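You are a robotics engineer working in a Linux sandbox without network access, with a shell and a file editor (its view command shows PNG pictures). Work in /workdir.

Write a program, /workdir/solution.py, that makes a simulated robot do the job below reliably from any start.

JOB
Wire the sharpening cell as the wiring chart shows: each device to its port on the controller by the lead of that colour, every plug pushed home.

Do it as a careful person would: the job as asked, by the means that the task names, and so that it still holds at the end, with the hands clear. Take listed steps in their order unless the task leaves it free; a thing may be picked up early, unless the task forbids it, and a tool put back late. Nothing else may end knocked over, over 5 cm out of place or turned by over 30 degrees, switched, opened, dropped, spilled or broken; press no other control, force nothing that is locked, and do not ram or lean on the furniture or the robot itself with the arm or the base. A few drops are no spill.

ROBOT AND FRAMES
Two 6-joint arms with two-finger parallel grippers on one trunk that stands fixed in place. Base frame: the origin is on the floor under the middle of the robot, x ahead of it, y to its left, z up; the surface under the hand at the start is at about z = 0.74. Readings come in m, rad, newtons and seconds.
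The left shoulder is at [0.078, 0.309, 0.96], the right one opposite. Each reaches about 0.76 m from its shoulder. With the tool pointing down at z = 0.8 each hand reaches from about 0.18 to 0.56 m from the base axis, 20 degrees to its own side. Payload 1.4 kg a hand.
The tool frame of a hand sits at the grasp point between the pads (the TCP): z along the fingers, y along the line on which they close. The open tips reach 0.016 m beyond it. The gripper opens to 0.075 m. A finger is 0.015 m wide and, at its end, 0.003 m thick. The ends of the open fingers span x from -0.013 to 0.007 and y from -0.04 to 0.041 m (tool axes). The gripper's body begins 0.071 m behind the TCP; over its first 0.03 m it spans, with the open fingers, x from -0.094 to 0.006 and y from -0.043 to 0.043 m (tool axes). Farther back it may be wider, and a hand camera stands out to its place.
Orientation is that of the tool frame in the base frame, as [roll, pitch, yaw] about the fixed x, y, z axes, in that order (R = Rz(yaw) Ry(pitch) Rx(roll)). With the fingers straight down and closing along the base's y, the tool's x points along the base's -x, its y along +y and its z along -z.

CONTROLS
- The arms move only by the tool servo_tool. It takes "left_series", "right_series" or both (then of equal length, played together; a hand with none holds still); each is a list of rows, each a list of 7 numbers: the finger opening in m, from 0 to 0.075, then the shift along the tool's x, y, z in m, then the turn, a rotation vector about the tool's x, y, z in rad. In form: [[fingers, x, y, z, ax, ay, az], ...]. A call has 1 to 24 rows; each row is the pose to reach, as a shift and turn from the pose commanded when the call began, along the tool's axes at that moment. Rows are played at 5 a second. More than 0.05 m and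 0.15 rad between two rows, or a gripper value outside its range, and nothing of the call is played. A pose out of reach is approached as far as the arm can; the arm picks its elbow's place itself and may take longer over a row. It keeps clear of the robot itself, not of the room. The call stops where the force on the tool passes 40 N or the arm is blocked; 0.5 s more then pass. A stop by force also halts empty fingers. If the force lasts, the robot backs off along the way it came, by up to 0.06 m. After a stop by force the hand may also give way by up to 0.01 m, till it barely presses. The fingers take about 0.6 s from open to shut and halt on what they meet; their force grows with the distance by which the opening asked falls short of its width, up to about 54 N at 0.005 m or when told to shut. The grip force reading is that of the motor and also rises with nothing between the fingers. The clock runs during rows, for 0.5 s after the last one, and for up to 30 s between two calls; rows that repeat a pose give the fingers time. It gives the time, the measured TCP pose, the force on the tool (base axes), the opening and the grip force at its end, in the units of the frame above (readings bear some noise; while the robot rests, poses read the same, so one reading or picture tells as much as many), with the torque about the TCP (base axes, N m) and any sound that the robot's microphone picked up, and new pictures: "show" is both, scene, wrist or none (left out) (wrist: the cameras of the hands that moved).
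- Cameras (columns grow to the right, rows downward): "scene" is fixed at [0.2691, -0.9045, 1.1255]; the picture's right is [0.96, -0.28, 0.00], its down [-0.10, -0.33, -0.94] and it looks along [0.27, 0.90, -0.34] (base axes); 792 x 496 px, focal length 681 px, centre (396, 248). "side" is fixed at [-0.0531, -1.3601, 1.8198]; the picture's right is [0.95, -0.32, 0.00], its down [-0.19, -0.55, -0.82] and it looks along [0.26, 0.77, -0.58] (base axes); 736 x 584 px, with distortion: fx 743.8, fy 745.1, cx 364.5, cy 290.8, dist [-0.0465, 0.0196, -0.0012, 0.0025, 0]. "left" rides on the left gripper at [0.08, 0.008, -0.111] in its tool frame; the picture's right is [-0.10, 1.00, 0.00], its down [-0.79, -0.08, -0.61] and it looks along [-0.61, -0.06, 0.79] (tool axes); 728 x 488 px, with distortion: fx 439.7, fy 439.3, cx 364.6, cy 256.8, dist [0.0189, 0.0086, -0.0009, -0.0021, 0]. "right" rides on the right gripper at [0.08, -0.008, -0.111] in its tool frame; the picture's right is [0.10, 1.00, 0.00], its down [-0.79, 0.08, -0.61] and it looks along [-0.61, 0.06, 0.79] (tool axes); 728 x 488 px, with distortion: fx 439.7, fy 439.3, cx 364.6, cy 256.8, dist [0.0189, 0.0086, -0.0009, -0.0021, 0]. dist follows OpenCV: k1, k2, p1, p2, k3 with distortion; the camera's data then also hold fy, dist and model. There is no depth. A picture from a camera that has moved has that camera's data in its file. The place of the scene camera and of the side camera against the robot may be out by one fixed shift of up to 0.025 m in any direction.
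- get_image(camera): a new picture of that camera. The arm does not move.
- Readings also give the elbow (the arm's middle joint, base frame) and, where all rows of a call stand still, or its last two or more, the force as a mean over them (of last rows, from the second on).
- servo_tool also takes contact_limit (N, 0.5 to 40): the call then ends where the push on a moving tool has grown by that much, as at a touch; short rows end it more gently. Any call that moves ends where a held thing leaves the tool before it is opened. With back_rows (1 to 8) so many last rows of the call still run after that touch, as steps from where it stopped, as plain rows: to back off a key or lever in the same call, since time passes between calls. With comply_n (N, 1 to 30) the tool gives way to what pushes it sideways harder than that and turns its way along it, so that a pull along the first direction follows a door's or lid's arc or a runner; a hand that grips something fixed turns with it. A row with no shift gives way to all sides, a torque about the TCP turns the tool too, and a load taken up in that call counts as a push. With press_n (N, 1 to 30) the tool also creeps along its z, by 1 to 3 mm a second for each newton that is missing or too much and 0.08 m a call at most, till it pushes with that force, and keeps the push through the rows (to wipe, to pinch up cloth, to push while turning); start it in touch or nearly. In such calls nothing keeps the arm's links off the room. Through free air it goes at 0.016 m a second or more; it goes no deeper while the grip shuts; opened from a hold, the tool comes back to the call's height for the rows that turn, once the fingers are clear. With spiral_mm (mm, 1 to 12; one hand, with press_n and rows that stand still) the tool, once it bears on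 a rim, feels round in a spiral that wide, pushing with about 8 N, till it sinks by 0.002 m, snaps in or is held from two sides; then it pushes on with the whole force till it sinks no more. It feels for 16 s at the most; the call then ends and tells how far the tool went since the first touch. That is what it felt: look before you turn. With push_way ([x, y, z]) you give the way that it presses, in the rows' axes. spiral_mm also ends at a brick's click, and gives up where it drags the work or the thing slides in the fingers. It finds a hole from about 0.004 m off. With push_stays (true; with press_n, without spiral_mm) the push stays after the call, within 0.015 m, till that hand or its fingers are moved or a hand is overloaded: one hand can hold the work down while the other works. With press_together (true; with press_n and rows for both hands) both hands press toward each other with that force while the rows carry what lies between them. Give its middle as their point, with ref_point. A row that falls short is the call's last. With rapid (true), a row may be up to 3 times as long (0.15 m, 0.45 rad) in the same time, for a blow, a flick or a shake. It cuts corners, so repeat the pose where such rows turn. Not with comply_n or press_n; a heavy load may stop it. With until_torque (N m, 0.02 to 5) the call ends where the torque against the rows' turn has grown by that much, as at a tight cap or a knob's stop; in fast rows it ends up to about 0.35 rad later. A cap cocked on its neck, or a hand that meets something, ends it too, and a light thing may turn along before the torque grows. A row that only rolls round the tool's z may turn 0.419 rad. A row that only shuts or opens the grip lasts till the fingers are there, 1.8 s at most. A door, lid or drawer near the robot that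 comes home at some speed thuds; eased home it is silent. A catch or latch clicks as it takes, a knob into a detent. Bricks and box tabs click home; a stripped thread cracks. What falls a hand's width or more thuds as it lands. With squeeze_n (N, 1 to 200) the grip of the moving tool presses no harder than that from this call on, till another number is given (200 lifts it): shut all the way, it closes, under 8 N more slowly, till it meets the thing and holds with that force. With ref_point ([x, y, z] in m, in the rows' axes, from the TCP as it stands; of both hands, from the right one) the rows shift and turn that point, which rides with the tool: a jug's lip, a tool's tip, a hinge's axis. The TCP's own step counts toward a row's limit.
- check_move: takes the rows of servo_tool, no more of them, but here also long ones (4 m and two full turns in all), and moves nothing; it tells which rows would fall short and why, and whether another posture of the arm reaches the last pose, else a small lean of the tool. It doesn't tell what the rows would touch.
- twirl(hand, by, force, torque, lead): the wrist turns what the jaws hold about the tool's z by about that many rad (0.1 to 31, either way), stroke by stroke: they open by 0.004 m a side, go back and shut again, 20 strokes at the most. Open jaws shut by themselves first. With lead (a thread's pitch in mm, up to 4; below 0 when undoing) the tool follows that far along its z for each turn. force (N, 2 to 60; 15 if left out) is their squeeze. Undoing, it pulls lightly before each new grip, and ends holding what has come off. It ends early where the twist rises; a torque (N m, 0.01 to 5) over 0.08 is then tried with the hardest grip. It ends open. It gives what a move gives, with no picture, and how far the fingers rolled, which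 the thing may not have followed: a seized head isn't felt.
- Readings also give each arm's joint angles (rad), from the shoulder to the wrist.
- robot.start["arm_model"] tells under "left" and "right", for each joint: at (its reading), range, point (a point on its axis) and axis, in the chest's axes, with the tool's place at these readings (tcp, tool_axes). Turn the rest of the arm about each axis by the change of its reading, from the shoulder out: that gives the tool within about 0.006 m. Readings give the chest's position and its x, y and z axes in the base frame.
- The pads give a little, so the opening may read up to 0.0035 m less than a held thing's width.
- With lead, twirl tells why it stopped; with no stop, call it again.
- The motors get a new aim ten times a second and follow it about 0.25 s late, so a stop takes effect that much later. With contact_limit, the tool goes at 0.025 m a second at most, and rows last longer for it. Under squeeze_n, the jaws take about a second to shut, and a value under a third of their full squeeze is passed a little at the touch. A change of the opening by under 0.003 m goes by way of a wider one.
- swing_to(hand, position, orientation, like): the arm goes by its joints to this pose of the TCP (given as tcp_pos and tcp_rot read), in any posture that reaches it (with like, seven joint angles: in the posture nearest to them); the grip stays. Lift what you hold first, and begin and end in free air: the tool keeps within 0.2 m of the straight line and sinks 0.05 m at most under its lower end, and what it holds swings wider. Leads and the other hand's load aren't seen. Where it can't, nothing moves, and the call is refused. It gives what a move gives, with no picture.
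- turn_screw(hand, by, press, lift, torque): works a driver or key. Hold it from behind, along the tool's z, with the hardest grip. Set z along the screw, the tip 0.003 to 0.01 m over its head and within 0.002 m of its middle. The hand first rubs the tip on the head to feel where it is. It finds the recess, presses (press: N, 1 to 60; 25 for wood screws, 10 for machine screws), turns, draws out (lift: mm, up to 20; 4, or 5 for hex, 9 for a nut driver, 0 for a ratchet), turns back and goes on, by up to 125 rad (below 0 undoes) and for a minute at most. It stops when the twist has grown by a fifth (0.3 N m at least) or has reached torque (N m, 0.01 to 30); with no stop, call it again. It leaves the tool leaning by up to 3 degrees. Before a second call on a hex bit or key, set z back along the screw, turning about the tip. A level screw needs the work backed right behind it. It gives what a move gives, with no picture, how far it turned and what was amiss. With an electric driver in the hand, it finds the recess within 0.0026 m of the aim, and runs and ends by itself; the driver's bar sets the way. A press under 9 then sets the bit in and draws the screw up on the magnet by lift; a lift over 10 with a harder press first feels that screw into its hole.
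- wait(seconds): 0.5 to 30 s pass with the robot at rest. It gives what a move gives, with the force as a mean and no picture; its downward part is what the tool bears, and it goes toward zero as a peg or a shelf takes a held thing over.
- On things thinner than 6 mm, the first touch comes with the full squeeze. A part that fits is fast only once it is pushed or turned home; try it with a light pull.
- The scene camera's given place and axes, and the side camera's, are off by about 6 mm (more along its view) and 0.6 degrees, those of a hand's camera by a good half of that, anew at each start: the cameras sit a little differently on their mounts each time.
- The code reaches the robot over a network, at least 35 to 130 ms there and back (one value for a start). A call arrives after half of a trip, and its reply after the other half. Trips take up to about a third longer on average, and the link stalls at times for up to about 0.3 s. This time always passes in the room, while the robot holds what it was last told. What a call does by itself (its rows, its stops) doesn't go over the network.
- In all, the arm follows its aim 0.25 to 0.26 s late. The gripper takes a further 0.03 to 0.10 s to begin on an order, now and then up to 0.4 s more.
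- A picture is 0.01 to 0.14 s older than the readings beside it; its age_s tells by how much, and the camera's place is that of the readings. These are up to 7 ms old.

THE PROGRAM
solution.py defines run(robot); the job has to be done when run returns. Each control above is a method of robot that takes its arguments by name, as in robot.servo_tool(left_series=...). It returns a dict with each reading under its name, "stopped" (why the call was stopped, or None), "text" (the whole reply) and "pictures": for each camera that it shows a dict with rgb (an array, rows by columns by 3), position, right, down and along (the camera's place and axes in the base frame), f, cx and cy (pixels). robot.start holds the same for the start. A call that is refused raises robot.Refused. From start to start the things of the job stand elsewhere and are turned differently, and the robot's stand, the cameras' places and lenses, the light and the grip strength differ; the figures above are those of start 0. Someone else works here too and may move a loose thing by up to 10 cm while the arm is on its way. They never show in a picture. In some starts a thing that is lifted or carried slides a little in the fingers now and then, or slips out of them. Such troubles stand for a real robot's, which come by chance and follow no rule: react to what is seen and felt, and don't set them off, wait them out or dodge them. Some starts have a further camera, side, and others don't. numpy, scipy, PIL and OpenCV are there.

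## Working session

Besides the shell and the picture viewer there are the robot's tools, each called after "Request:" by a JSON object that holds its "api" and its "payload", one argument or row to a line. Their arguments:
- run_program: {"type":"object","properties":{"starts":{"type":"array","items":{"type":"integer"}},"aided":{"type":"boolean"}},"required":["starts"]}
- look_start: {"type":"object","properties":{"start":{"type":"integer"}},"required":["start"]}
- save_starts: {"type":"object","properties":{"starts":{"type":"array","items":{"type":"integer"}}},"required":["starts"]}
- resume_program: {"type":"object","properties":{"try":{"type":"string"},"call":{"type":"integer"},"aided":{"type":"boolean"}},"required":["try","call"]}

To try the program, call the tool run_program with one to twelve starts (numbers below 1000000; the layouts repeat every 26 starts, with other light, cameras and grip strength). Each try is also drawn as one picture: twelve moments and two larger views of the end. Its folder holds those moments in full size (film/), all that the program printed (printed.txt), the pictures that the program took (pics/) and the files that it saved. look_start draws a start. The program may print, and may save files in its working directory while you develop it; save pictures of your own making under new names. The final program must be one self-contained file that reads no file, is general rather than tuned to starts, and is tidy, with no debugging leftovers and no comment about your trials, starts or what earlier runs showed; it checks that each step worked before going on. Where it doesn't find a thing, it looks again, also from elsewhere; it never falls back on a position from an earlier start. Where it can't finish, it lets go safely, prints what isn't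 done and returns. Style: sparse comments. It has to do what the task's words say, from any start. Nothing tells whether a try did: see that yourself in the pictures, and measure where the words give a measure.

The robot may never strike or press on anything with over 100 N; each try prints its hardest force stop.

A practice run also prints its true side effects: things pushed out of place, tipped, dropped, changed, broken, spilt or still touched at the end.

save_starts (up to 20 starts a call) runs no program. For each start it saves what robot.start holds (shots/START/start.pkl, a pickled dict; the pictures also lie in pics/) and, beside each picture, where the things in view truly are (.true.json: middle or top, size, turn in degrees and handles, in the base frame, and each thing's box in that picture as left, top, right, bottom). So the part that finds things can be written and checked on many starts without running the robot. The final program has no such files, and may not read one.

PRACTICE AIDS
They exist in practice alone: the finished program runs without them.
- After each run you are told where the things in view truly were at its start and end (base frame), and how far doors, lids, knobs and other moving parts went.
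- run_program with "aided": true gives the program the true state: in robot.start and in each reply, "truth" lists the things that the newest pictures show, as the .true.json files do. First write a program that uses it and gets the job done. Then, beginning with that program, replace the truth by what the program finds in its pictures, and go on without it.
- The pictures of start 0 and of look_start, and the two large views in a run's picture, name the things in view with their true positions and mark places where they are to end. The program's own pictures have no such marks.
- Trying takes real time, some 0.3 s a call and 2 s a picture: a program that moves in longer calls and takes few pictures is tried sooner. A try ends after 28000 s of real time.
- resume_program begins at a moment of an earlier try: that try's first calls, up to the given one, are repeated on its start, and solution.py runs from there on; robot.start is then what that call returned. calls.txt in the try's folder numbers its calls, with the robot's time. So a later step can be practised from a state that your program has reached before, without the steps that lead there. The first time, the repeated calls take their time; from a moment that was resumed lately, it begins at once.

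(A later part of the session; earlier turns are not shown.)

```bash
cd /workdir && cat src/h_hands.py
```

```text
def between_pads(H, colour, gap):
    """The pose that a plug takes between shut pads, given how far apart they stay."""
    phi, s = grip_of(H)
    R = turns(-EY, phi) @ H[:3, :3]
    before = np.arctan2(R[1, 0], R[0, 0])
    psi = (np.round(before / (5 * DEG)) + np.arange(-12, 13)) * 5 * DEG
    grips = held(phi, psi, 0.0)
    width = width_in(colour, grips)
    miss = np.abs(width - PAD_GIVE - gap) + (width > width_in(colour, H) + 0.002)
    best = ((miss / 0.0005) ** 2 + ((psi - before) / 0.45) ** 2 + 1.5 * (np.abs(np.sin(2 * psi)) > 0.1)).argmin()
    if miss[best] > 0.0016:
        raise Setback('the %s plug is not between the fingers' % colour)
    R = grips[best, :3, :3]
    return frame(R, apply(H, s * EZ) * [1, 0, 1] - s * R[:, 2])


def in_hand(arm, colour, depth=0.0006, tipping=0.005):
    """Looks how the plug sits in the fingers; depth and tipping tell how little is known of that."""
    expected = between_pads(arm.plug, colour, arm.gap)
    view = arm.look()
    ray = expected[:3, 3] - view.mount[:3, 3]
    B = frame(turns(EY, np.arctan2(ray[0], ray[2])), np.zeros(3))

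    def fit(slid, tipped, depth, tipping):
        H = frame(turns(EY, tipped), PAD) @ shifted(expected, slid * expected[:3, 2] - PAD)
        H, agree, disagree = fit_plug([view], colour, inv(B) @ H, [0.004, 0.0006, depth, 0.008, tipping, 0.008],
                                      [inv(B) @ view.mount])
        return (agree - disagree) / (agree + disagree + 0.05) - 0.4 * abs(tipped), B @ H

    score, H = fit(0, 0, depth, tipping)
    if score < 0.6 or norm((H - expected)[::2, 3]) > 0.0012 + 1.5 * depth:
        say('in hand: slid?', score, gripinfo(H))  #D
        moves = [(slid, 0) for slid in (0, -0.005, 0.005, -0.01, 0.01)] + [(0, k * 0.2) for k in (-3, -2, -1, 1, 2, 3)]
        moved = max((fit(*move, 0.002, max(tipping, 0.025)) for move in moves), key=lambda option: option[0])
        if moved[0] > 0.65 or lacking(view, colour, inv(view.mount) @ expected) > 0.1:
            score, H = moved
        else:
            # It is in its place, but its cable or the background blurs its outline.
            say('in hand: blurred', moved[0], gripinfo(moved[1]))  #D
            score, H = 0.5, H if apart(H, expected)[0] < 0.0025 else expected
    say('in hand', arm.hand, gripinfo(arm.plug), '->', gripinfo(H), score, arm.gap, truthof(view, view.tool @ H, colour))  #D
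    view.fitted = inv(view.mount) @ H
    dump('hand', [view], colour)  #D
    if score < 0.25:
        raise Setback('the %s plug is not seen in the fingers' % colour)
    arm.plug = H
    return view


def park(arm):
    T = frame(attitude(0, 25 * DEG), [0.3, 0.36 * arm.side, 1.04])
    if apart(arm.T, T)[0] > 0.03:
        arm.travel(T)


def fold(arm):
    """Shuts the empty fingers, which then hide less; they open again if they meet something."""
    if arm.opening > 0:
        arm.grip(0.0, 3)
        if arm.gap > 0.0008:
            say('FOLD caught', arm.gap)  #D
            arm.grip(0.05, 3)


def pick(arm, colour, plug, front):
    """Takes a loose plug by its front or its rear and lifts it."""
    def aim():
        cost, T, opening = picking(arm, plug, colour, front)
        if not np.isfinite(cost):
            raise Awkward('the %s plug is out of reach' % colour)
        say('aim', cost, gripinfo(inv(T) @ plug.pose), 'skew', np.arcsin(T[:3, 1] @ plug.pose[:3, 2]) / DEG, 'tilt', np.arcsin(T[2, 1]) / DEG, 'q2', arm.postures(T)[2])  #D
        arm.opening = opening
        return T, unit(EZ - T[2, 1] * T[:3, 1])

    park(arm.other)
    T, up = aim()
    try:
        arm.travel(T, short_by=0.055 * up)
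        view = arm.look()
        plug = find_again(view, plug, colour, arm.room)
        dump('hover', view, colour, [inv(view.T) @ plug.pose] if plug else [])  #D
        if plug is None:
            raise Setback('the %s plug is no longer where it was' % colour)
        T, up = aim()
        if apart(arm.T, T)[1] > 0.6:
            arm.travel(T, short_by=0.055 * up)
        arm.move(shifted(T, 0.018 * up), 0.015, 0.002)
        view = arm.look()
        P, agree, disagree = fit_plug([view], colour, plug.pose, [0.004, 0.004, 0.004, 0.03, 0.03, 0.15])
        ray = P[:3, 3] - view.T[:3, 3]
        P = shifted(P, -ray / ray[2] * max(P[2, 3] - plug.pose[2, 3] - 0.001, 0))
        dump('low', view, colour)  #D
        say('low', (P - plug.pose)[:3, 3] * 1e3, agree, disagree, truthof(view, P, colour))  #D
        if agree - 0.6 * disagree < 0.35:
            raise Setback('the %s plug is no longer where it was' % colour)
        T = P @ inv(plug.pose) @ T
        arm.move(shifted(T, 0.01 * up), 0.006, 0.0015)
        arm.move(T, 0.004)
        arm.settle(T, (0.0018, 0.0018, 0.0012), tries=2)
        arm.settle(T, 0.0035, tries=4)
        say('touch', (arm.T - T)[:3, 3] * 1e3, 'load', arm.load * 1e3)  #D
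        if apart(arm.T, T)[0] > 0.006:
            raise Awkward('the fingers do not get down to the %s plug' % colour)
        H = inv(arm.T) @ P
        arm.grip(0.0, 4)
        say('shut', arm.hand, gripinfo(H), arm.gap, arm.reply['stopped'])  #D
        arm.plug = between_pads(H, colour, arm.gap)
    finally:
        arm.room.tried.append(T)
    arm.withdraw(0, 0.04, 0.015)
    in_hand(arm, colour, 0.0015, 0.06)


def taking(giver, colour, socket):
    """The grips by which the other hand may take a held plug, their costs, and the plug's poses when home."""
    taker = giver.other
    rear, rear_costs = rear_grips(colour)
    if grip_of(giver.plug)[1] > 0:
        grips, (costs, homes) = rear, insertion(taker, socket, colour, rear)
        costs = costs + rear_costs
    else:
        (grips, costs), homes = front_grips(colour), None
        later = insertion(giver, socket, colour, rear)[0] + rear_costs
        good = later < later.min() + 1.5
        costs = costs + [np.min(crowding(taker, G, giver, rear[good], colour) + later[good], initial=np.inf) for G in grips]
    return grips, costs + crowding(giver, giver.plug, taker, grips, colour), homes


def take(giver, colour, P, G):
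    """Brings a held plug to the pose P, where the other hand shuts on it with the grip G."""
    taker = giver.other
    giver.travel(P @ inv(giver.plug), 0.025)
    seen = in_hand(giver, colour)
    if crowding(giver, giver.plug, taker, G[None], colour)[0] > 7.5:
        raise Setback('the %s plug has shifted in the fingers' % colour)
    P = giver.T @ giver.plug
    taker.opening = width_in(colour, G) + SPREAD + 0.012
    taker.travel(backed(P @ inv(G), 0.05))
    for back in (0.03, 0.012):
        taker.move(backed(P @ inv(G), back), 0.012, 0.002)
        view = taker.look()
        before = P  #D
        P = aligned(view, colour, P, 0.008 + 0.3 * back)
        camera = shifted(giver.T @ seen.mount, P[:3, 3] - (giver.T @ giver.plug)[:3, 3])
        Q, agree, disagree = fit_plug([view, seen], colour, P, [0.003] * 3 + [0.05] * 3, [view.T, camera])
        say('take', (inv(taker.T) @ Q - inv(taker.T) @ before)[:3, 3] * 1e3, np.degrees(apart(P, Q)[1]), agree, disagree, truthof(view, Q, colour))  #D
        dump('take', [view], colour)  #D
        if disagree > 0.45 * agree:
            raise Setback('the other hand does not make out the %s plug' % colour)
        P = Q
        taker.opening = width_in(colour, G) + SPREAD
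    before = giver.T @ giver.plug
    taker.move(P @ inv(G), 0.005, 0.001)
    H = inv(taker.T) @ giver.T @ giver.plug @ inv(before) @ P
    say('at', (H - G)[:3, 3] * 1e3, 'giver moved', apart(giver.T @ giver.plug, before)[0] * 1e3, 'load', taker.load * 1e3)  #D
    if apart(G, H)[0] > 0.0035:
        raise Setback('the hands did not meet to pass the %s plug' % colour)
    for squeeze, excess in ((10, 0.001), (200, 0.0003)):
        taker.grip(0.0, 6, squeeze_n=squeeze)
        say('squeeze', squeeze, (taker.gap - width_in(colour, G)) * 1e3)  #D
        if taker.gap > width_in(colour, G) + excess:
            taker.grip(taker.gap + SPREAD, 3, squeeze_n=200)
            raise Setback('the fingers caught more than the %s plug' % colour)
    taker.plug = between_pads(H, colour, taker.gap)


def hand_over(giver, colour, socket, spot, anchor):
    """Passes a plug to the other hand, which takes it by the free end."""
    taker, shun = giver.other, []
    while taker.plug is None:
        cost, P, G = meeting(giver, taker, *taking(giver, colour, socket), spot, anchor, shun)
        if not np.isfinite(cost) or len(shun) == 3:
            raise Setback('the hands cannot pass the %s plug' % colour)
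        say('meet', giver.hand, cost, P[:3, 3], P[:3, 2], gripinfo(G), 'q2', giver.postures(P @ inv(giver.plug))[2], taker.postures(P @ inv(G))[2])  #D
        try:
            take(giver, colour, P, G)
        except Setback:
            say('RETAKE', sys.exc_info()[1])  #D
            shun.append((P, G))
            if apart(taker.T, giver.T)[0] < 0.1:
                taker.grip(taker.gap + SPREAD if taker.opening == 0 else taker.opening, 3)
                taker.withdraw(0.05)
            park(taker)
            in_hand(giver, colour)
    giver.grip(giver.gap + SPREAD, 3)
    giver.plug = None
    giver.withdraw(0.03, pace=0.01)
    giver.withdraw(0.035, pace=0.02)
    park(giver)
    in_hand(taker, colour, 0.0025, 0.02)


def pin_at(arm, colour, R, place):
    """The tool's pose that puts the held plug's tip at a place, with the plug turned as R."""
    return frame(R, place - R @ pin_tip(colour)) @ inv(arm.plug)


def opening_of(socket, view, cal, level):
    """Where a picture shows a socket's opening, by the marks around it if it is hidden."""
    places = apply(cal.row, MARKS)
    marks = view.marks()
    pairs = match_marks(marks, places, 0.005)
    uv = view.project(cal.socket(socket))
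    if len(pairs):
        weight = 1 / (np.linalg.norm(places[pairs[:, 0]] - cal.socket(socket), axis=1) + 0.015) ** 2
        uv = uv + np.average(marks[pairs[:, 1], :2] - view.project(places[pairs[:, 0]]), 0, weight)
    say('hole', list(SOCKETS).index(socket) in pairs[:, 0], len(pairs), uv - view.project(cal.socket(socket)))  #D
    return view.on_level(uv, level)


def lower(arm, colour, R, place, within):
    """Lets the pin down on a place until it rests there, within so much, or is well below it; returns its offset."""
    tip, stalls = apply(arm.plug, pin_tip(colour)), 0
    T = pin_at(arm, colour, R, place + 0.004 * EZ)
    arm.move(T, 0.004)
    arm.settle(T, (within, within, 0.002), tip, 5)
    lowest, grit, load = apply(arm.T, tip)[2], arm.grit.copy(), arm.load
    trace = [(apply(arm.T, tip) - place) * 1e3]  #D
    for _ in range(16):
        arm.settle(pin_at(arm, colour, R, np.r_[place[:2], lowest - 0.0022 - 0.001 * min(stalls, 2)]), 0.0008, tip, 1)
        at = apply(arm.T, tip)
        stalls, lowest = (stalls + 1, lowest) if at[2] > lowest - 0.0006 else (0, at[2])
        # What stops the pin is not the joints' friction.
        arm.grit, arm.load = grit.copy(), load
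        trace.append((at - place) * 1e3)  #D
        if stalls >= 3 and norm((at - place)[:2]) < within or stalls == 7 or lowest < place[2] - 0.006:
            break
    say('lower', *['%.1f,%.1f,%.1f' % tuple(t) for t in trace], 'load', load * 1e3, truthof(None, arm.T @ arm.plug, colour))  #D
    return at - place


def push_home(arm, colour, level):
    """Presses the held plug down, harder step by step; returns whether it snapped home."""
    tip = apply(arm.plug, pin_tip(colour))
    sunk = level - apply(arm.T, tip)[2]
    trace = []  #D
    for force in (4, 8, 11, 14, 17, 20):
        if arm.snapped or force > 14 and sunk < 0.0015 and level - apply(arm.T, tip)[2] < 0.006:
            break
        if arm.press(force, tip):
            break
        trace.append('%d:%.1f' % (force, (apply(arm.T, tip)[2] - level) * 1e3))  #D
    if arm.snapped:
        arm.press(10, tip)
    arm.relax()
    say('push', *trace, 'relaxed', (apply(arm.T, tip)[2] - level) * 1e3, arm.snapped, truthof(None, arm.T @ arm.plug, colour))  #D
    return arm.snapped


def cable_by(view, colour, hole):
    """The direction in which a picture with the held plug shows a cable lying on the seat round a hole, or None."""
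    steps = np.arange(-0.011, 0.011, 0.0005)
    spots = np.c_[tuple(grid(steps, steps, 0.0017))]
    others = view.vivid & (silhouette(view, colour, view.fitted, 0.002) == 0)
    near = spots[sample(others.astype(np.float32), view.project(hole + spots)) > 0.5, :2]
    if len(near): say('cable by', len(near), np.sort(np.linalg.norm(near, axis=1))[:12:11] * 1e3)  #D
    if len(near) < 100 or (np.linalg.norm(near, axis=1) < PLUGS[colour][0][1]).sum() < 12:
        return None
    normal = np.linalg.eigh(np.cov(near.T))[1][:, 0]
    return np.r_[normal * np.copysign(1, near.mean(0) @ normal), 0]


def rake(arm, colour, R, hole, way):
    """Pushes a cable away from a socket with the held plug's pin."""
    start = hole + 0.007 * (np.cross(EZ, way) - way)
    turn, length = grid(np.arange(-1, 2) * 40 * DEG, (0.025, 0.035, 0.045))
    ends = pin_at(arm, colour, R, start + turns(EZ, turn) @ way * length[:, None] - 0.001 * EZ)
    cost = strain(arm, ends, arm.gap)[0] - 100 * length * np.cos(turn)
    say('RAKE', way, cost.min(), length[cost.argmin()])  #D
    if np.isfinite(cost.min()):
        arm.withdraw(0, 0.012)
        arm.move(pin_at(arm, colour, R, start + 0.012 * EZ), 0.01)
        lower(arm, colour, R, start, 0.003)
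        arm.move(ends[cost.argmin()], 0.004)
        arm.withdraw(0, 0.015)
        arm.move(pin_at(arm, colour, R, hole + 0.012 * EZ), 0.01)


def insert(arm, colour, socket):
    """One go at a socket with the held plug."""
    cal = arm.cal
    (cost,), (home,) = insertion(arm, socket, colour, arm.plug[None])
    say('insert', colour, socket, arm.hand, cost, 'q2', arm.postures(home @ inv(arm.plug))[2])  #D
    if not np.isfinite(cost):
        raise Setback('the %s plug is held badly for its socket' % colour)
    R = home[:3, :3]
    arm.room.tried.append(home @ inv(arm.plug))
    arm.travel(pin_at(arm, colour, R, cal.socket(socket) + 0.018 * EZ), 0.025)
    view = in_hand(arm, colour)
    if cal.learn(view):
        note_labels(view, arm.room)
    hole = opening_of(socket, view, cal, TOP)
    away = unit((hole - view.T[:3, 3]) * [1, 1, 0])
    # With the pin's tip resting beside the opening, one picture tells how far apart they are.
    offset = lower(arm, colour, R, hole + away * beside(colour), 0.002)
    if norm(offset[:2]) > 0.006 or offset[2] > 0.006:
        raise Setback('something holds the %s plug back' % colour)
    view = in_hand(arm, colour)
    level = np.clip(apply(arm.T @ arm.plug, pin_tip(colour))[2], TOP - 0.008, TOP + 0.008)
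    hole = opening_of(socket, view, cal, level)
    dump('socket', view, colour, marks=[hole])  #D
    way = cable_by(view, colour, hole)
    if way is not None:
        rake(arm, colour, R, hole, way)
    spots = np.c_[tuple(grid(np.arange(-6, 7) * 0.0005, np.arange(-6, 7) * 0.0005, 0))]
    chance, drift = np.exp(-((spots ** 2).sum(1) - 0.3 * (spots @ away) ** 2) / 0.002 ** 2), np.zeros(3)
    for _ in range(4):
        aim = spots[chance.argmax()] - drift
        arm.withdraw(0, level + 0.006 - apply(arm.T @ arm.plug, pin_tip(colour))[2])
        arm.snapped = False
        offset = lower(arm, colour, R, hole + aim, 0.0008) * [1, 1, 0]
        say('landed', (aim + offset) * 1e3, 'away', away)  #D
        if norm(offset) < 0.005 and push_home(arm, colour, level) or arm.snapped:
            return
        chance *= 1 - 0.9 * np.exp(-((spots - aim - offset) ** 2).sum(1) / 0.0015 ** 2)
        drift = np.clip(0.6 * offset, -0.002, 0.002)
    raise Setback('the %s plug did not go into %s' % (colour, socket))


def seat_plug(arm, colour, socket, spot, anchor):
    """Passes a held plug between the hands until one has it right, and puts it in; returns that arm."""
    for _ in range(3):
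        for _ in range(3):
            if insertion(arm, socket, colour, arm.plug[None])[0][0] < 12:
                break
            hand_over(arm, colour, socket, spot, anchor)
            arm = arm.other
        if attempt(insert, arm, colour, socket):
            return arm
        arm.withdraw(0, 0.03)
        in_hand(arm, colour)
    raise Setback('the %s plug does not go into %s' % (colour, socket))


def let_go(arm):
    """Opens the fingers and draws them up out of the cable's way."""
    arm.grip(max(arm.gap + RELEASE + PAD_GIVE, 0.016), 3)
    arm.plug = None
    arm.withdraw(0.02, 0.015, 0.01)
    arm.follow(arm.column(arm.q, 0.92), 0.02)
    arm.opening = 0.05
    arm.follow(arm.column(arm.q, 0.96), 0.01)


def lay_down(arm, colour, places, costs):
    """Lays the held plug on the table at one of some places."""
    k, yaw, lean = grid(np.arange(len(places)), np.arange(-90, 91, 15) * DEG, np.arange(-15, 46, 10) * DEG)
    T = frame(attitude(yaw, lean), places[k])
    P = T @ arm.plug
    low = np.minimum(apply(P, np.array([pin_tip(colour), -0.02 * EZ]))[..., 2].min(1) - 0.005, T[:, 2, 3] - 0.016)
    T = shifted(T, np.outer(TABLE + 0.002 - low, EZ))
    cost = (costs[k] + strain(arm, T, 0.03)[0] + 3 * P[:, 2, 2] ** 2 + 0.5 * P[:, 0, 2]
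            + 100 * np.maximum(arm.span(T) - 0.22, 0))
    T = T[cost.argmin()]
    say('lay down', T[:3, 3], cost.min())  #D
    arm.travel(T, 0.02, 0.02 * EZ)
    arm.move(T, 0.006)
    let_go(arm)


def tow(arm, T, plug, places, costs):
    """Takes a cable between the fingers at the pose T and carries its plug to one of some places."""
    park(arm.other)
    arm.opening = TOWING
    arm.room.tried.append(T)
    arm.travel(T, 0.025, 0.025 * EZ)
    arm.move(shifted(T, 0.015 * EZ), 0.01, 0.002)
    arm.move(T, 0.005)
    arm.settle(T, (0.002, 0.002, 0.001), tries=2)
    arm.grip(0.0, 4)
    say('tow', arm.hand, T[:3, 3], (arm.T - T)[:3, 3] * 1e3, 'gap', arm.gap)  #D
    hanging = min(norm(T[:3, 3] - plug), 0.15)
    k, share = grid(np.arange(len(places)), (1.0, 0.75, 0.5))
    shifts = (places[k] - plug) * [1, 1, 0] * share[:, None]
    goals = shifted(T, shifts + (TABLE + 0.02 + 0.1 * hanging - T[2, 3]) * EZ)
    cost = costs[k] + strain(arm, goals, TOWING)[0] + 4 * (1 - share) + 8 * short(np.linalg.norm(shifts, axis=1), 0.08)
    if arm.room.anchor is not None:
        slack = min(0.32 - 1.2 * hanging, 0.22)
        cost += 60 * np.maximum(np.linalg.norm(goals[:, :3, 3] - arm.room.anchor, axis=1) - slack, 0)
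    say('tow to', goals[cost.argmin(), :3, 3], cost.min())  #D
    if np.isfinite(cost.min()):
        arm.travel(goals[cost.argmin()], 0.02, level=TOP + 0.05 + 0.5 * hanging)
    let_go(arm)
```

```bash
cd /workdir && cat src/i_job.py src/x_dev.py
```

```text
WIRING = {'green': ('2', 'lamp'), 'yellow': ('3', 'sensor'), 'blue': ('CAM', 'camera'), 'red': ('MOTOR', 'relay')}
# For the right or left hand: places from which to look for the controller, then poses in the row's frame.
FIRST_LOOKS = [(0.33, 0.05), (0.38, 0.0), (0.29, 0.0), (0.36, 0.14), (0.42, 0.08), (0.33, -0.08)]
LATER_LOOKS = [(0.02, 0.0, 0.9, -25, 25, 0), (-0.03, -0.04, 0.93, -30, 10, -20), (0.0, 0.05, 0.88, 10, 15, 15),
               (0.0, 0.14, 0.95, -60, 0, 0), (-0.03, 0.28, 0.94, 0, 10, 0)]
AROUND = np.array([[1, 0, 0], [0, 1, 0], [-1, 0, 0], [0, -1, 0]])
# Where to look for a lost plug, from the middle between its lead's sockets.
SEARCH = np.array([[0.17, 0, 0], [0.2, 0.17, 0], [0.2, -0.17, 0], [0, 0.08, 0], [0, -0.08, 0], [0.05, 0.3, 0],
                   [0.05, -0.3, 0]]) + (TABLE - TOP) * EZ


def distinct(places):
    kept = []
    for place in places:
        if all(norm(place - other) > 0.04 for other in kept):
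            kept.append(place)
    return kept


class Job:
    def __init__(self, robot):
        start, hands = robot.start, ('left', 'right')
        chains = {hand: Chain(start['arm_model'][hand], np.round(start['chest position'], 3)) for hand in hands}
        views = {hand: View(start['pictures'][hand]) for hand in hands}
        self.cal = Calibration(chains, {hand: inv(chain.fk(chain.q0)) @ views[hand].T for hand, chain in chains.items()})
        for hand, view in views.items():
            self.cal.learn_tips(hand, view)
        self.room = Room(self.cal)
        self.arms = [Arm(robot, hand, chain, self.room) for hand, chain in chains.items()]
        self.arms[0].other, self.arms[1].other = self.arms[::-1]
        self.seen = {colour: [] for colour in PLUGS}

    def study(self, arm, T):
        """Calibrates an arm on a picture from a pose; returns how many marks it showed."""
        if not attempt(arm.travel, T):
            return 0
        view = arm.look()
        self.cal.learn_tips(arm.hand, view)
        count = self.cal.learn(view)
        if count:
            note_labels(view, self.room)
        dump('survey', view, 'red', [])  #D
        return count

    def survey(self):
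        """Finds the row of boxes and calibrates both arms on it."""
        for arm in self.arms:
            park(arm)
        for arm in self.arms[::-1]:
            R = attitude(-20 * DEG * arm.side, 10 * DEG)
            if not any(self.study(arm, frame(R, [x, y * arm.side, 0.97])) for x, y in FIRST_LOOKS):
                raise Setback('the controller was not found')
            for x, y, z, yaw, lean, side in LATER_LOOKS:
                ahead, aside = grid((0, 0.03, -0.03), (0, 0.04, 0.08, 0.12, 0.16))
                places = np.c_[x + ahead, (y + aside) * arm.side, z + 0 * aside]
                poses = frame(attitude(arm.side * yaw * DEG, lean * DEG, arm.side * side * DEG), apply(self.cal.row, places))
                q = arm.postures(poses)
                cost = effort(arm, q) + 20 * np.hypot(ahead, aside)
                cost[arm.clearance(np.nan_to_num(q)) < 0.015] = np.inf
                if np.isfinite(cost.min()):
                    self.study(arm, poses[cost.argmin()])
            park(arm)
        say('survey', self.cal.place, list(self.cal.tips), len(self.cal.sights))  #D

    def look_at(self, targets, distance, earlier=(), slant=0.0):
        """Looks at some places with the hand that sees them best, from another side than earlier pictures did."""
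        centre = np.mean(targets, axis=0)
        earlier = [view for view in earlier if view.inside(view.project(centre), 20)]
        shun = [unit(centre - view.T[:3, 3]) for view in earlier]
        for _ in range(3):
            options = []
            for arm in self.arms:
                cost, T = viewpoint(arm, np.array(targets), distance, shun, slant)
                options.append((cost + sum(view.hand != arm.hand for view in earlier[-1:]) + apart(arm.T, T)[0], arm, T))
            cost, arm, T = cheapest(options)
            if not np.isfinite(cost):
                break
            attempt(park, arm.other)
            if attempt(arm.travel, T):
                fold(arm)
                return arm.look()
            shun.append(unit(centre - apply(T, self.cal.mounts[arm.hand][:3, 3])))
        return None

    def order(self):
        """Looks over the table; returns the leads' colours, those that lie on others first."""
        above = set()
        for side in (-1, 1):
            targets = [apply(self.cal.row, [x, side * y, TABLE]) for x in (0.14, 0.23, 0.32) for y in (0, 0.17, 0.34)]
            view = self.look_at(targets, 0.4)
            if view is not None:
                dump('over', view, 'red', [])  #D
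                above |= overlaps(view, self.room)
                for colour, places in self.seen.items():
                    places += [view.on_level(uv, TABLE + 0.006) for uv in blobs(view, colour, self.room)]
        order, left = [], list(WIRING)
        while left:
            order.append(min(left, key=lambda colour: sum((other, colour) in above for other in left)))
            left.remove(order[-1])
        say('order', order, above, {c: len(distinct(p)) for c, p in self.seen.items()})  #D
        return order

    def open_sockets(self, colour):
        return [name for name in WIRING[colour] if name not in self.room.plugged]

    def middle(self, colour):
        return np.mean([self.cal.socket(name) for name in WIRING[colour]], axis=0)

    def find(self, colour):
        """A lead's loose plugs."""
        count = len(self.open_sockets(colour))
        search = list(self.middle(colour) + SEARCH)
        targets = distinct(self.seen[colour])[:count] or [search.pop(0)]
        views, plugs, hints, chased = [], [], [], []
        for k in range(12):
            spread = 0.025 if hints or count == 2 else 0.07
            view = self.look_at([place + spread * way for place in targets for way in AROUND], 0.27, views)
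            if view is not None:
                views.append(view)
                hints = find_plugs(views, colour, self.room, plugs)
                dump('find', view, colour, [inv(view.T) @ plug.pose for plug in plugs])  #D
                say('find', colour, k, view.hand, [fmt(plug.pose[:3, 3]) for plug in plugs], len(hints), truths(colour))  #D
            if len(plugs) >= count or plugs and k >= 2:
                break
            chased += targets
            hints = [place for place in hints if sum(norm(place - other) < 0.04 for other in chased) < 3]
            targets = distinct(hints + (targets if hints and k == 0 else []))[:count - len(plugs)]
            if not targets and view is not None:
                targets = [place for place in cable_end(view, colour, self.room, self.middle(colour))
                           if all(norm(place - other) > 0.06 for other in chased)]
            if not targets and not search:
                break
            targets = targets or [search.pop(0)]
        self.seen[colour] = [plug.pose[:3, 3] for plug in plugs]
        if not plugs:
            raise Awkward('no loose %s plug is in sight' % colour)
        return plugs

    def plan(self, colour, plugs, limit):
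        """Which plug goes to which socket, which arm picks it up, and whether by its front."""
        sockets, (grips, costs) = self.open_sockets(colour), rear_grips(colour)
        fits = {(arm, name): min((insertion(arm, name, colour, grips)[0] + costs).min(), 15)
                for arm in self.arms for name in sockets}
        options = []
        for plug, arm, front in product(plugs, self.arms, (True, False)):
            cost = picking(arm, plug, colour, front)[0]
            # The port comes first: nothing tall stands by it that the cable could wind round.
            options += [(cost + fits[arm.other if front else arm, name] + 6 * (name != WIRING[colour][0])
                         + 6 * abs(plug.pose[1, 3] - self.cal.socket(name)[1]), plug, name, arm, front)
                        for name in sockets if cost < limit]
            say('  option', plug.pose[:3, 3], arm.hand, front, cost, [round(fits[arm.other if front else arm, name], 1) for name in sockets])  #D
        if not options:
            raise Awkward('the %s plug lies badly for the hands' % colour)
        cost, plug, socket, arm, front = cheapest(options)  #D
        say('plan', colour, socket, cost, plug.pose[:3, 3], plug.pose[:3, 2], arm.hand, 'front' if front else 'rear')  #D
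        return cheapest(options)[1:]

    def connect(self, colour, limit):
        """Puts one loose plug of a lead in one of its sockets, unless picking it up costs more than a limit."""
        room = self.room
        ends = [self.cal.socket(name) + 0.06 * EZ for name in WIRING[colour] if name in room.plugged]
        room.anchor, room.bow = ends[0] if ends else None, None
        plugs = self.find(colour)
        plug, socket, arm, front = self.plan(colour, plugs, limit)
        others = [other.pose for other in plugs if other is not plug]
        anchor = (ends + [apply(P, TAIL) for P in others + [plug.pose]])[0]
        spot = np.r_[(plug.pose[:2, 3] + self.cal.socket(socket)[:2]) / 2, 0.91]
        pick(arm, colour, plug, front)
        # A cable keeps its curve, so the plug's roll decides where the lead's other end comes to lie.
        outward = unit(EX + 0.7 * unit((anchor - self.cal.socket(socket)) * [1, 1, 0]))
        if others:
            room.bow = unit((others[0] - plug.pose)[:3, 3] @ (arm.T @ arm.plug)[:3, :3] * [1, 1, 0]), outward
        job_save(self, colour=colour, socket=socket, hand=arm.hand, spot=spot, anchor=anchor)  #D
        arm = seat_plug(arm, colour, socket, spot, anchor)
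        axes = (arm.T @ arm.plug)[:3, :3]
        room.plugged[socket] = Seat(colour, np.arctan2(-axes[0, 1], axes[1, 1]))
        room.tried.clear()
        self.seen[colour] = [] if ends else [self.cal.socket(socket) + 0.17 * outward + (TABLE - TOP) * EZ]
        say('DONE', colour, socket, '' if room.bow is None else axes @ room.bow[0])  #D
        let_go(arm)

    def places_for(self, colour, others=()):
        seen = [place for other, places in self.seen.items() if other != colour for place in places]
        return free_places(self.middle(colour), seen + list(others))

    def shift(self, colour):
        """Moves a lead's loose plug out into the open by its cable."""
        centre = (self.seen[colour] + [self.middle(colour) + SEARCH[0] / 2])[0]
        views = []
        for slant in (0, 30 * DEG, 30 * DEG, 30 * DEG):
            views += filter(None, [self.look_at(centre + 0.08 * AROUND, 0.3, views, slant)])
            dump('tow', views[-1], colour, [])  #D
        points = {other: lead_points(views, other, self.room, centre) for other in PLUGS}
        cable, others = points.pop(colour), np.vstack(list(points.values()))
        if len(cable) < 20:
            raise Setback('the %s cable is not in sight' % colour)
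        plug = centre if self.seen[colour] else max(cable, key=lambda point: norm(point - self.middle(colour)))
        cost, T, arm = cheapest([(*towing(arm, cable, others, plug), arm) for arm in self.arms])
        say('shift', colour, plug, len(cable), len(others), cost)  #D
        if cost > 30:
            raise Setback('the %s cable is out of reach' % colour)
        tow(arm, T, plug, *self.places_for(colour, others))
        self.seen[colour] = [plug + (arm.T - T)[:3, 3] * [1, 1, 0]]

    def recover(self, colour):
        """Lays down what a hand still holds and takes both hands away."""
        holder = next((arm for arm in self.arms if arm.plug is not None and arm.gap > 0.0015), None)
        for arm in sorted(self.arms, key=lambda arm: arm is holder):
            for go in range(4):
                try:
                    if arm is holder and arm.plug is not None and go < 3:
                        lay_down(arm, colour, *self.places_for(colour))
                        self.seen[colour].insert(0, np.r_[arm.T[:2, 3], TABLE])
                    elif arm.T[2, 3] < 1.0:
                        arm.plug = None
                        arm.grip(max(arm.opening, arm.gap + RELEASE), 3)
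                        arm.withdraw(0.02, 0.02)
                    park(arm)
                    break
                except TROUBLE:
                    say('in recover:', sys.exc_info()[1])  #D
                    arm.withdraw(0.015, 0.025)
            arm.plug = None

    def inspect(self):
        """Looks at the seated plugs, and counts those as loose that are not seen upright in their sockets."""
        self.room.popped = False
        for group in (('camera', 'sensor'), ('CAM', '1', '2', '3', '4', 'MOTOR'), ('lamp', 'relay')):
            doubted, views = [name for name in group if name in self.room.plugged], []
            while doubted and len(views) < 3:
                view = self.look_at([self.cal.socket(name) + 0.015 * EZ for name in doubted], 0.24, views, 40 * DEG)
                if view is None:
                    break
                views.append(view)
                self.cal.learn(view)
                doubted = [name for name in doubted if not stands(view, name, self.room)]
                dump('check', view, 'red', [])  #D
            for name in doubted if views else ():
                say('NOT SEATED', name)  #D
                self.seen[self.room.plugged.pop(name).colour].insert(0, self.cal.socket(name))

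    def lay(self, colour):
        """Connects both ends of a lead, trying again after setbacks."""
        setbacks, shifts, awkward = 0, 0, False
        while self.open_sockets(colour) and setbacks < 7:
            try:
                job_save(self, colour=colour)  #D
                if self.room.popped:
                    self.inspect()
                if awkward:
                    shifts, awkward = shifts + 1, False
                    self.shift(colour)
                self.connect(colour, 8 + 4 * shifts)
                setbacks = shifts = 0
            except TROUBLE as setback:
                say('SETBACK', colour, setback, '' if isinstance(setback, Setback) else 'CRASH ' + traceback.format_exc()[-900:].replace('\n', '|'))  #D
                setbacks += 1
                awkward = isinstance(setback, Awkward) or setbacks % 3 == 0
                self.recover(colour)
                if CALLS[0] > 1500: return  #D

    def wire(self):
        order = self.order()
        for _ in range(4):
            for colour in order:
                self.lay(colour)
            attempt(self.inspect)
            if not any(self.open_sockets(colour) for colour in order):
                break
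            if CALLS[0] > 1300: break  #D


def run(robot):
    robot = Spy(robot)  #D
    job = Job(robot)
    job.survey()
    job.wire()
    for arm in job.arms:
        attempt(park, arm)
    print('plugged:', sorted(job.room.plugged))
    say('END', TIMES)  #D
import pickle, time, sys, traceback
TIMES={}
np.set_printoptions(precision=3,suppress=True,linewidth=200)
NUM=[0]; LOG=[]
def show(v): return (255*np.clip(v.rgb*.75,0,1)**.8).astype(np.uint8)
def fmt(a):
    if isinstance(a,(float,np.floating)): return '%.4g'%a if abs(a)<.1 else '%.2f'%a
    if isinstance(a,np.ndarray) and a.dtype.kind=='f': return '('+' '.join(('%.3f' if np.abs(a).max()<1.001 else '%.1f')%x for x in a.ravel())+')'
    return str(a)
def say(*a):
    t=CALLS[0] if 'CALLS' in globals() else 0
    with open('log.txt','a') as f: f.write('%4d '%t+' '.join(fmt(x) for x in a)+'\n')
def gripinfo(H):
    phi,s=grip_of(H); R=turns(-EY,phi)@H[:3,:3]; off=(PAD-H[:3,3])@np.cross(EY,H[:3,2])
    return '[phi %.1f psi %.0f s %.1f off %.1f y %.1f]'%(phi/DEG,np.arctan2(R[1,0],R[0,0])/DEG,s*1e3,off*1e3,H[1,3]*1e3)
def draw_plug(im,v,colour,C,col=(255,0,255)):
    half,pin,_=PLUGS[colour]
    p,n,rad=plug_outline(v,colour,C); P=apply(C,p); uv=v.pixels(P)+n*(rad*v.f[0]/P[:,2])[:,None]
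    for u in np.vstack([uv,v.pixels(apply(C,[[0,0,half[2]+pin]]))]):
        if v.inside(u,1): im[int(round(u[1])),int(round(u[0]))]=col
    return im
def crop(im,u,r=90,k=2):
    return cv2.resize(cv2.getRectSubPix(im,(2*r,2*r),(float(round(u[0]))+.5,float(round(u[1]))+.5)),None,fx=k,fy=k,interpolation=cv2.INTER_NEAREST)
def put(n,im): cv2.imwrite(n+'.jpg',im[...,::-1],[1,93])
def dump(tag,views,colour,Cs=None,marks=()):
    n='d%04d_%s'%(CALLS[0],tag)
    with open('views.pkl','ab') as f: pickle.dump((tag,colour,Cs,[{k:getattr(v,k,None) for k in ('call','hand','T','tool','mount','fitted','q','way','hands')} for v in (views if isinstance(views,list) else [views])]),f)
    if Cs is not None:
        im=show(views)
        for C in Cs:
            try: draw_plug(im,views,colour,C)
            except Exception: pass
        return put(n,im)
    o=[]
    for v in views if isinstance(views,list) else [views]:
        im=show(v)
        try:
            draw_plug(im,v,colour,v.fitted)
            for m in marks:
                u=np.round(v.project(m)).astype(int)
                if v.inside(u,1): im[u[1],u[0]]=(0,255,255)
            o.append(crop(im,np.clip(v.project(marks[0])+[0,30] if len(marks) else v.pixels(v.fitted[:3,3]),90,v.size-90)))
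        except Exception: o.append(cv2.resize(im,(360,360)))
    put(n,np.hstack(o))
VERBOSE=[0]; TRUTH=[None]; CALLS=[0]
def truthof(view,P,colour):
    T=TRUTH[0]
    if not T: return ''
    T=[t for t in (T['things'] if isinstance(T,dict) else T) if t['name']==colour+' plug']
    if not T: return ''
    half,pin,_=PLUGS[colour]; c=apply(P,[0,0,pin/2-.005])
    t=min(T,key=lambda t:norm(t['centre']-c))
    return 'TRUE %s tilt %s yaw %s'%(fmt((c-t['centre'])*1e3),t.get('tilt'),t.get('yaw'))
def truths(colour):
    T=TRUTH[0]
    if not T: return ''
    return 'TRUE '+' '.join('%s t%s y%s z%s'%(t['centre'],t.get('tilt'),t.get('yaw'),t.get('foot_top_z')) for t in (T['things'] if isinstance(T,dict) else T) if t['name']==colour+' plug')
T0=time.time()
class Spy:
    def __init__(s,robot): s.r=robot; s.start=robot.start; s.Refused=robot.Refused
    def __getattr__(s,n):
        def f(**k):
            t0=time.time()
            try: r=getattr(s.r,n)(**k)
            except s.Refused as e: say('   ! REFUSED',n,str(e)[:150]); raise
            CALLS[0]+=1; TIMES[n]=round(TIMES.get(n,0)+time.time()-t0,1); TIMES['cpu']=round(time.process_time()); TIMES['sim']=r.get('time_s'); TIMES['wall']=round(time.time()-T0)
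            if r.get('truth'): TRUTH[0]=r['truth']
            ex={a[:22]:str(b)[:110] for a,b in r.items() if 'out of reach' in a or 'sound' in a or 'heard' in a or 'micro' in a}
            if ex or r.get('stopped'): say('   !',n,r.get('stopped'),ex)
            return r
        return f
def job_save(job,name=None,**kw):
    rs=[a.robot for a in job.arms]
    for a in job.arms: a.robot=None; a.reply={k:v for k,v in a.reply.items() if k!='pictures'}
    d=lambda o:{k:v for k,v in o.__dict__.items()}
    S=dict(cal={k:v for k,v in d(job.cal).items() if k!='chains'},chains={h:d(c) for h,c in job.cal.chains.items()},room=dict(labels=job.room.labels,tried=job.room.tried,anchor=job.room.anchor,bow=job.room.bow,plugged={k:tuple(v) for k,v in job.room.plugged.items()}),
        arms=[{k:v for k,v in d(a).items() if k not in('chain','cal','room','other')} for a in job.arms],job={k:v for k,v in d(job).items() if k not in('cal','room','arms','robot')},calls=CALLS[0],kw=kw)
    pickle.dump(S,open(name or 's%04d.pkl'%CALLS[0],'wb'))
    for a,r in zip(job.arms,rs): a.robot=r
def job_load(robot,name):
    S=pickle.load(open(name,'rb'))
    def mk(C,d): o=C.__new__(C); o.__dict__.update(d); return o
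    job=mk(Job,S['job']); job.robot=robot; job.cal=mk(Calibration,S['cal']); job.cal.chains={h:mk(Chain,c) for h,c in S['chains'].items()}
    job.room=mk(Room,{'anchor':None,'bow':None,'popped':False,'labels':{},**S['room']}); job.room.cal=job.cal; job.room.plugged={k:Seat(*v) for k,v in job.room.plugged.items()}; job.arms=[mk(Arm,{'load':np.zeros(6),**a}) for a in S['arms']]
    for a,b in zip(job.arms,job.arms[::-1]): a.robot,a.chain,a.cal,a.room,a.other=robot,job.cal.chains[a.hand],job.cal,job.room,b
    CALLS[0]=S['calls']; return job,S['kw']
```

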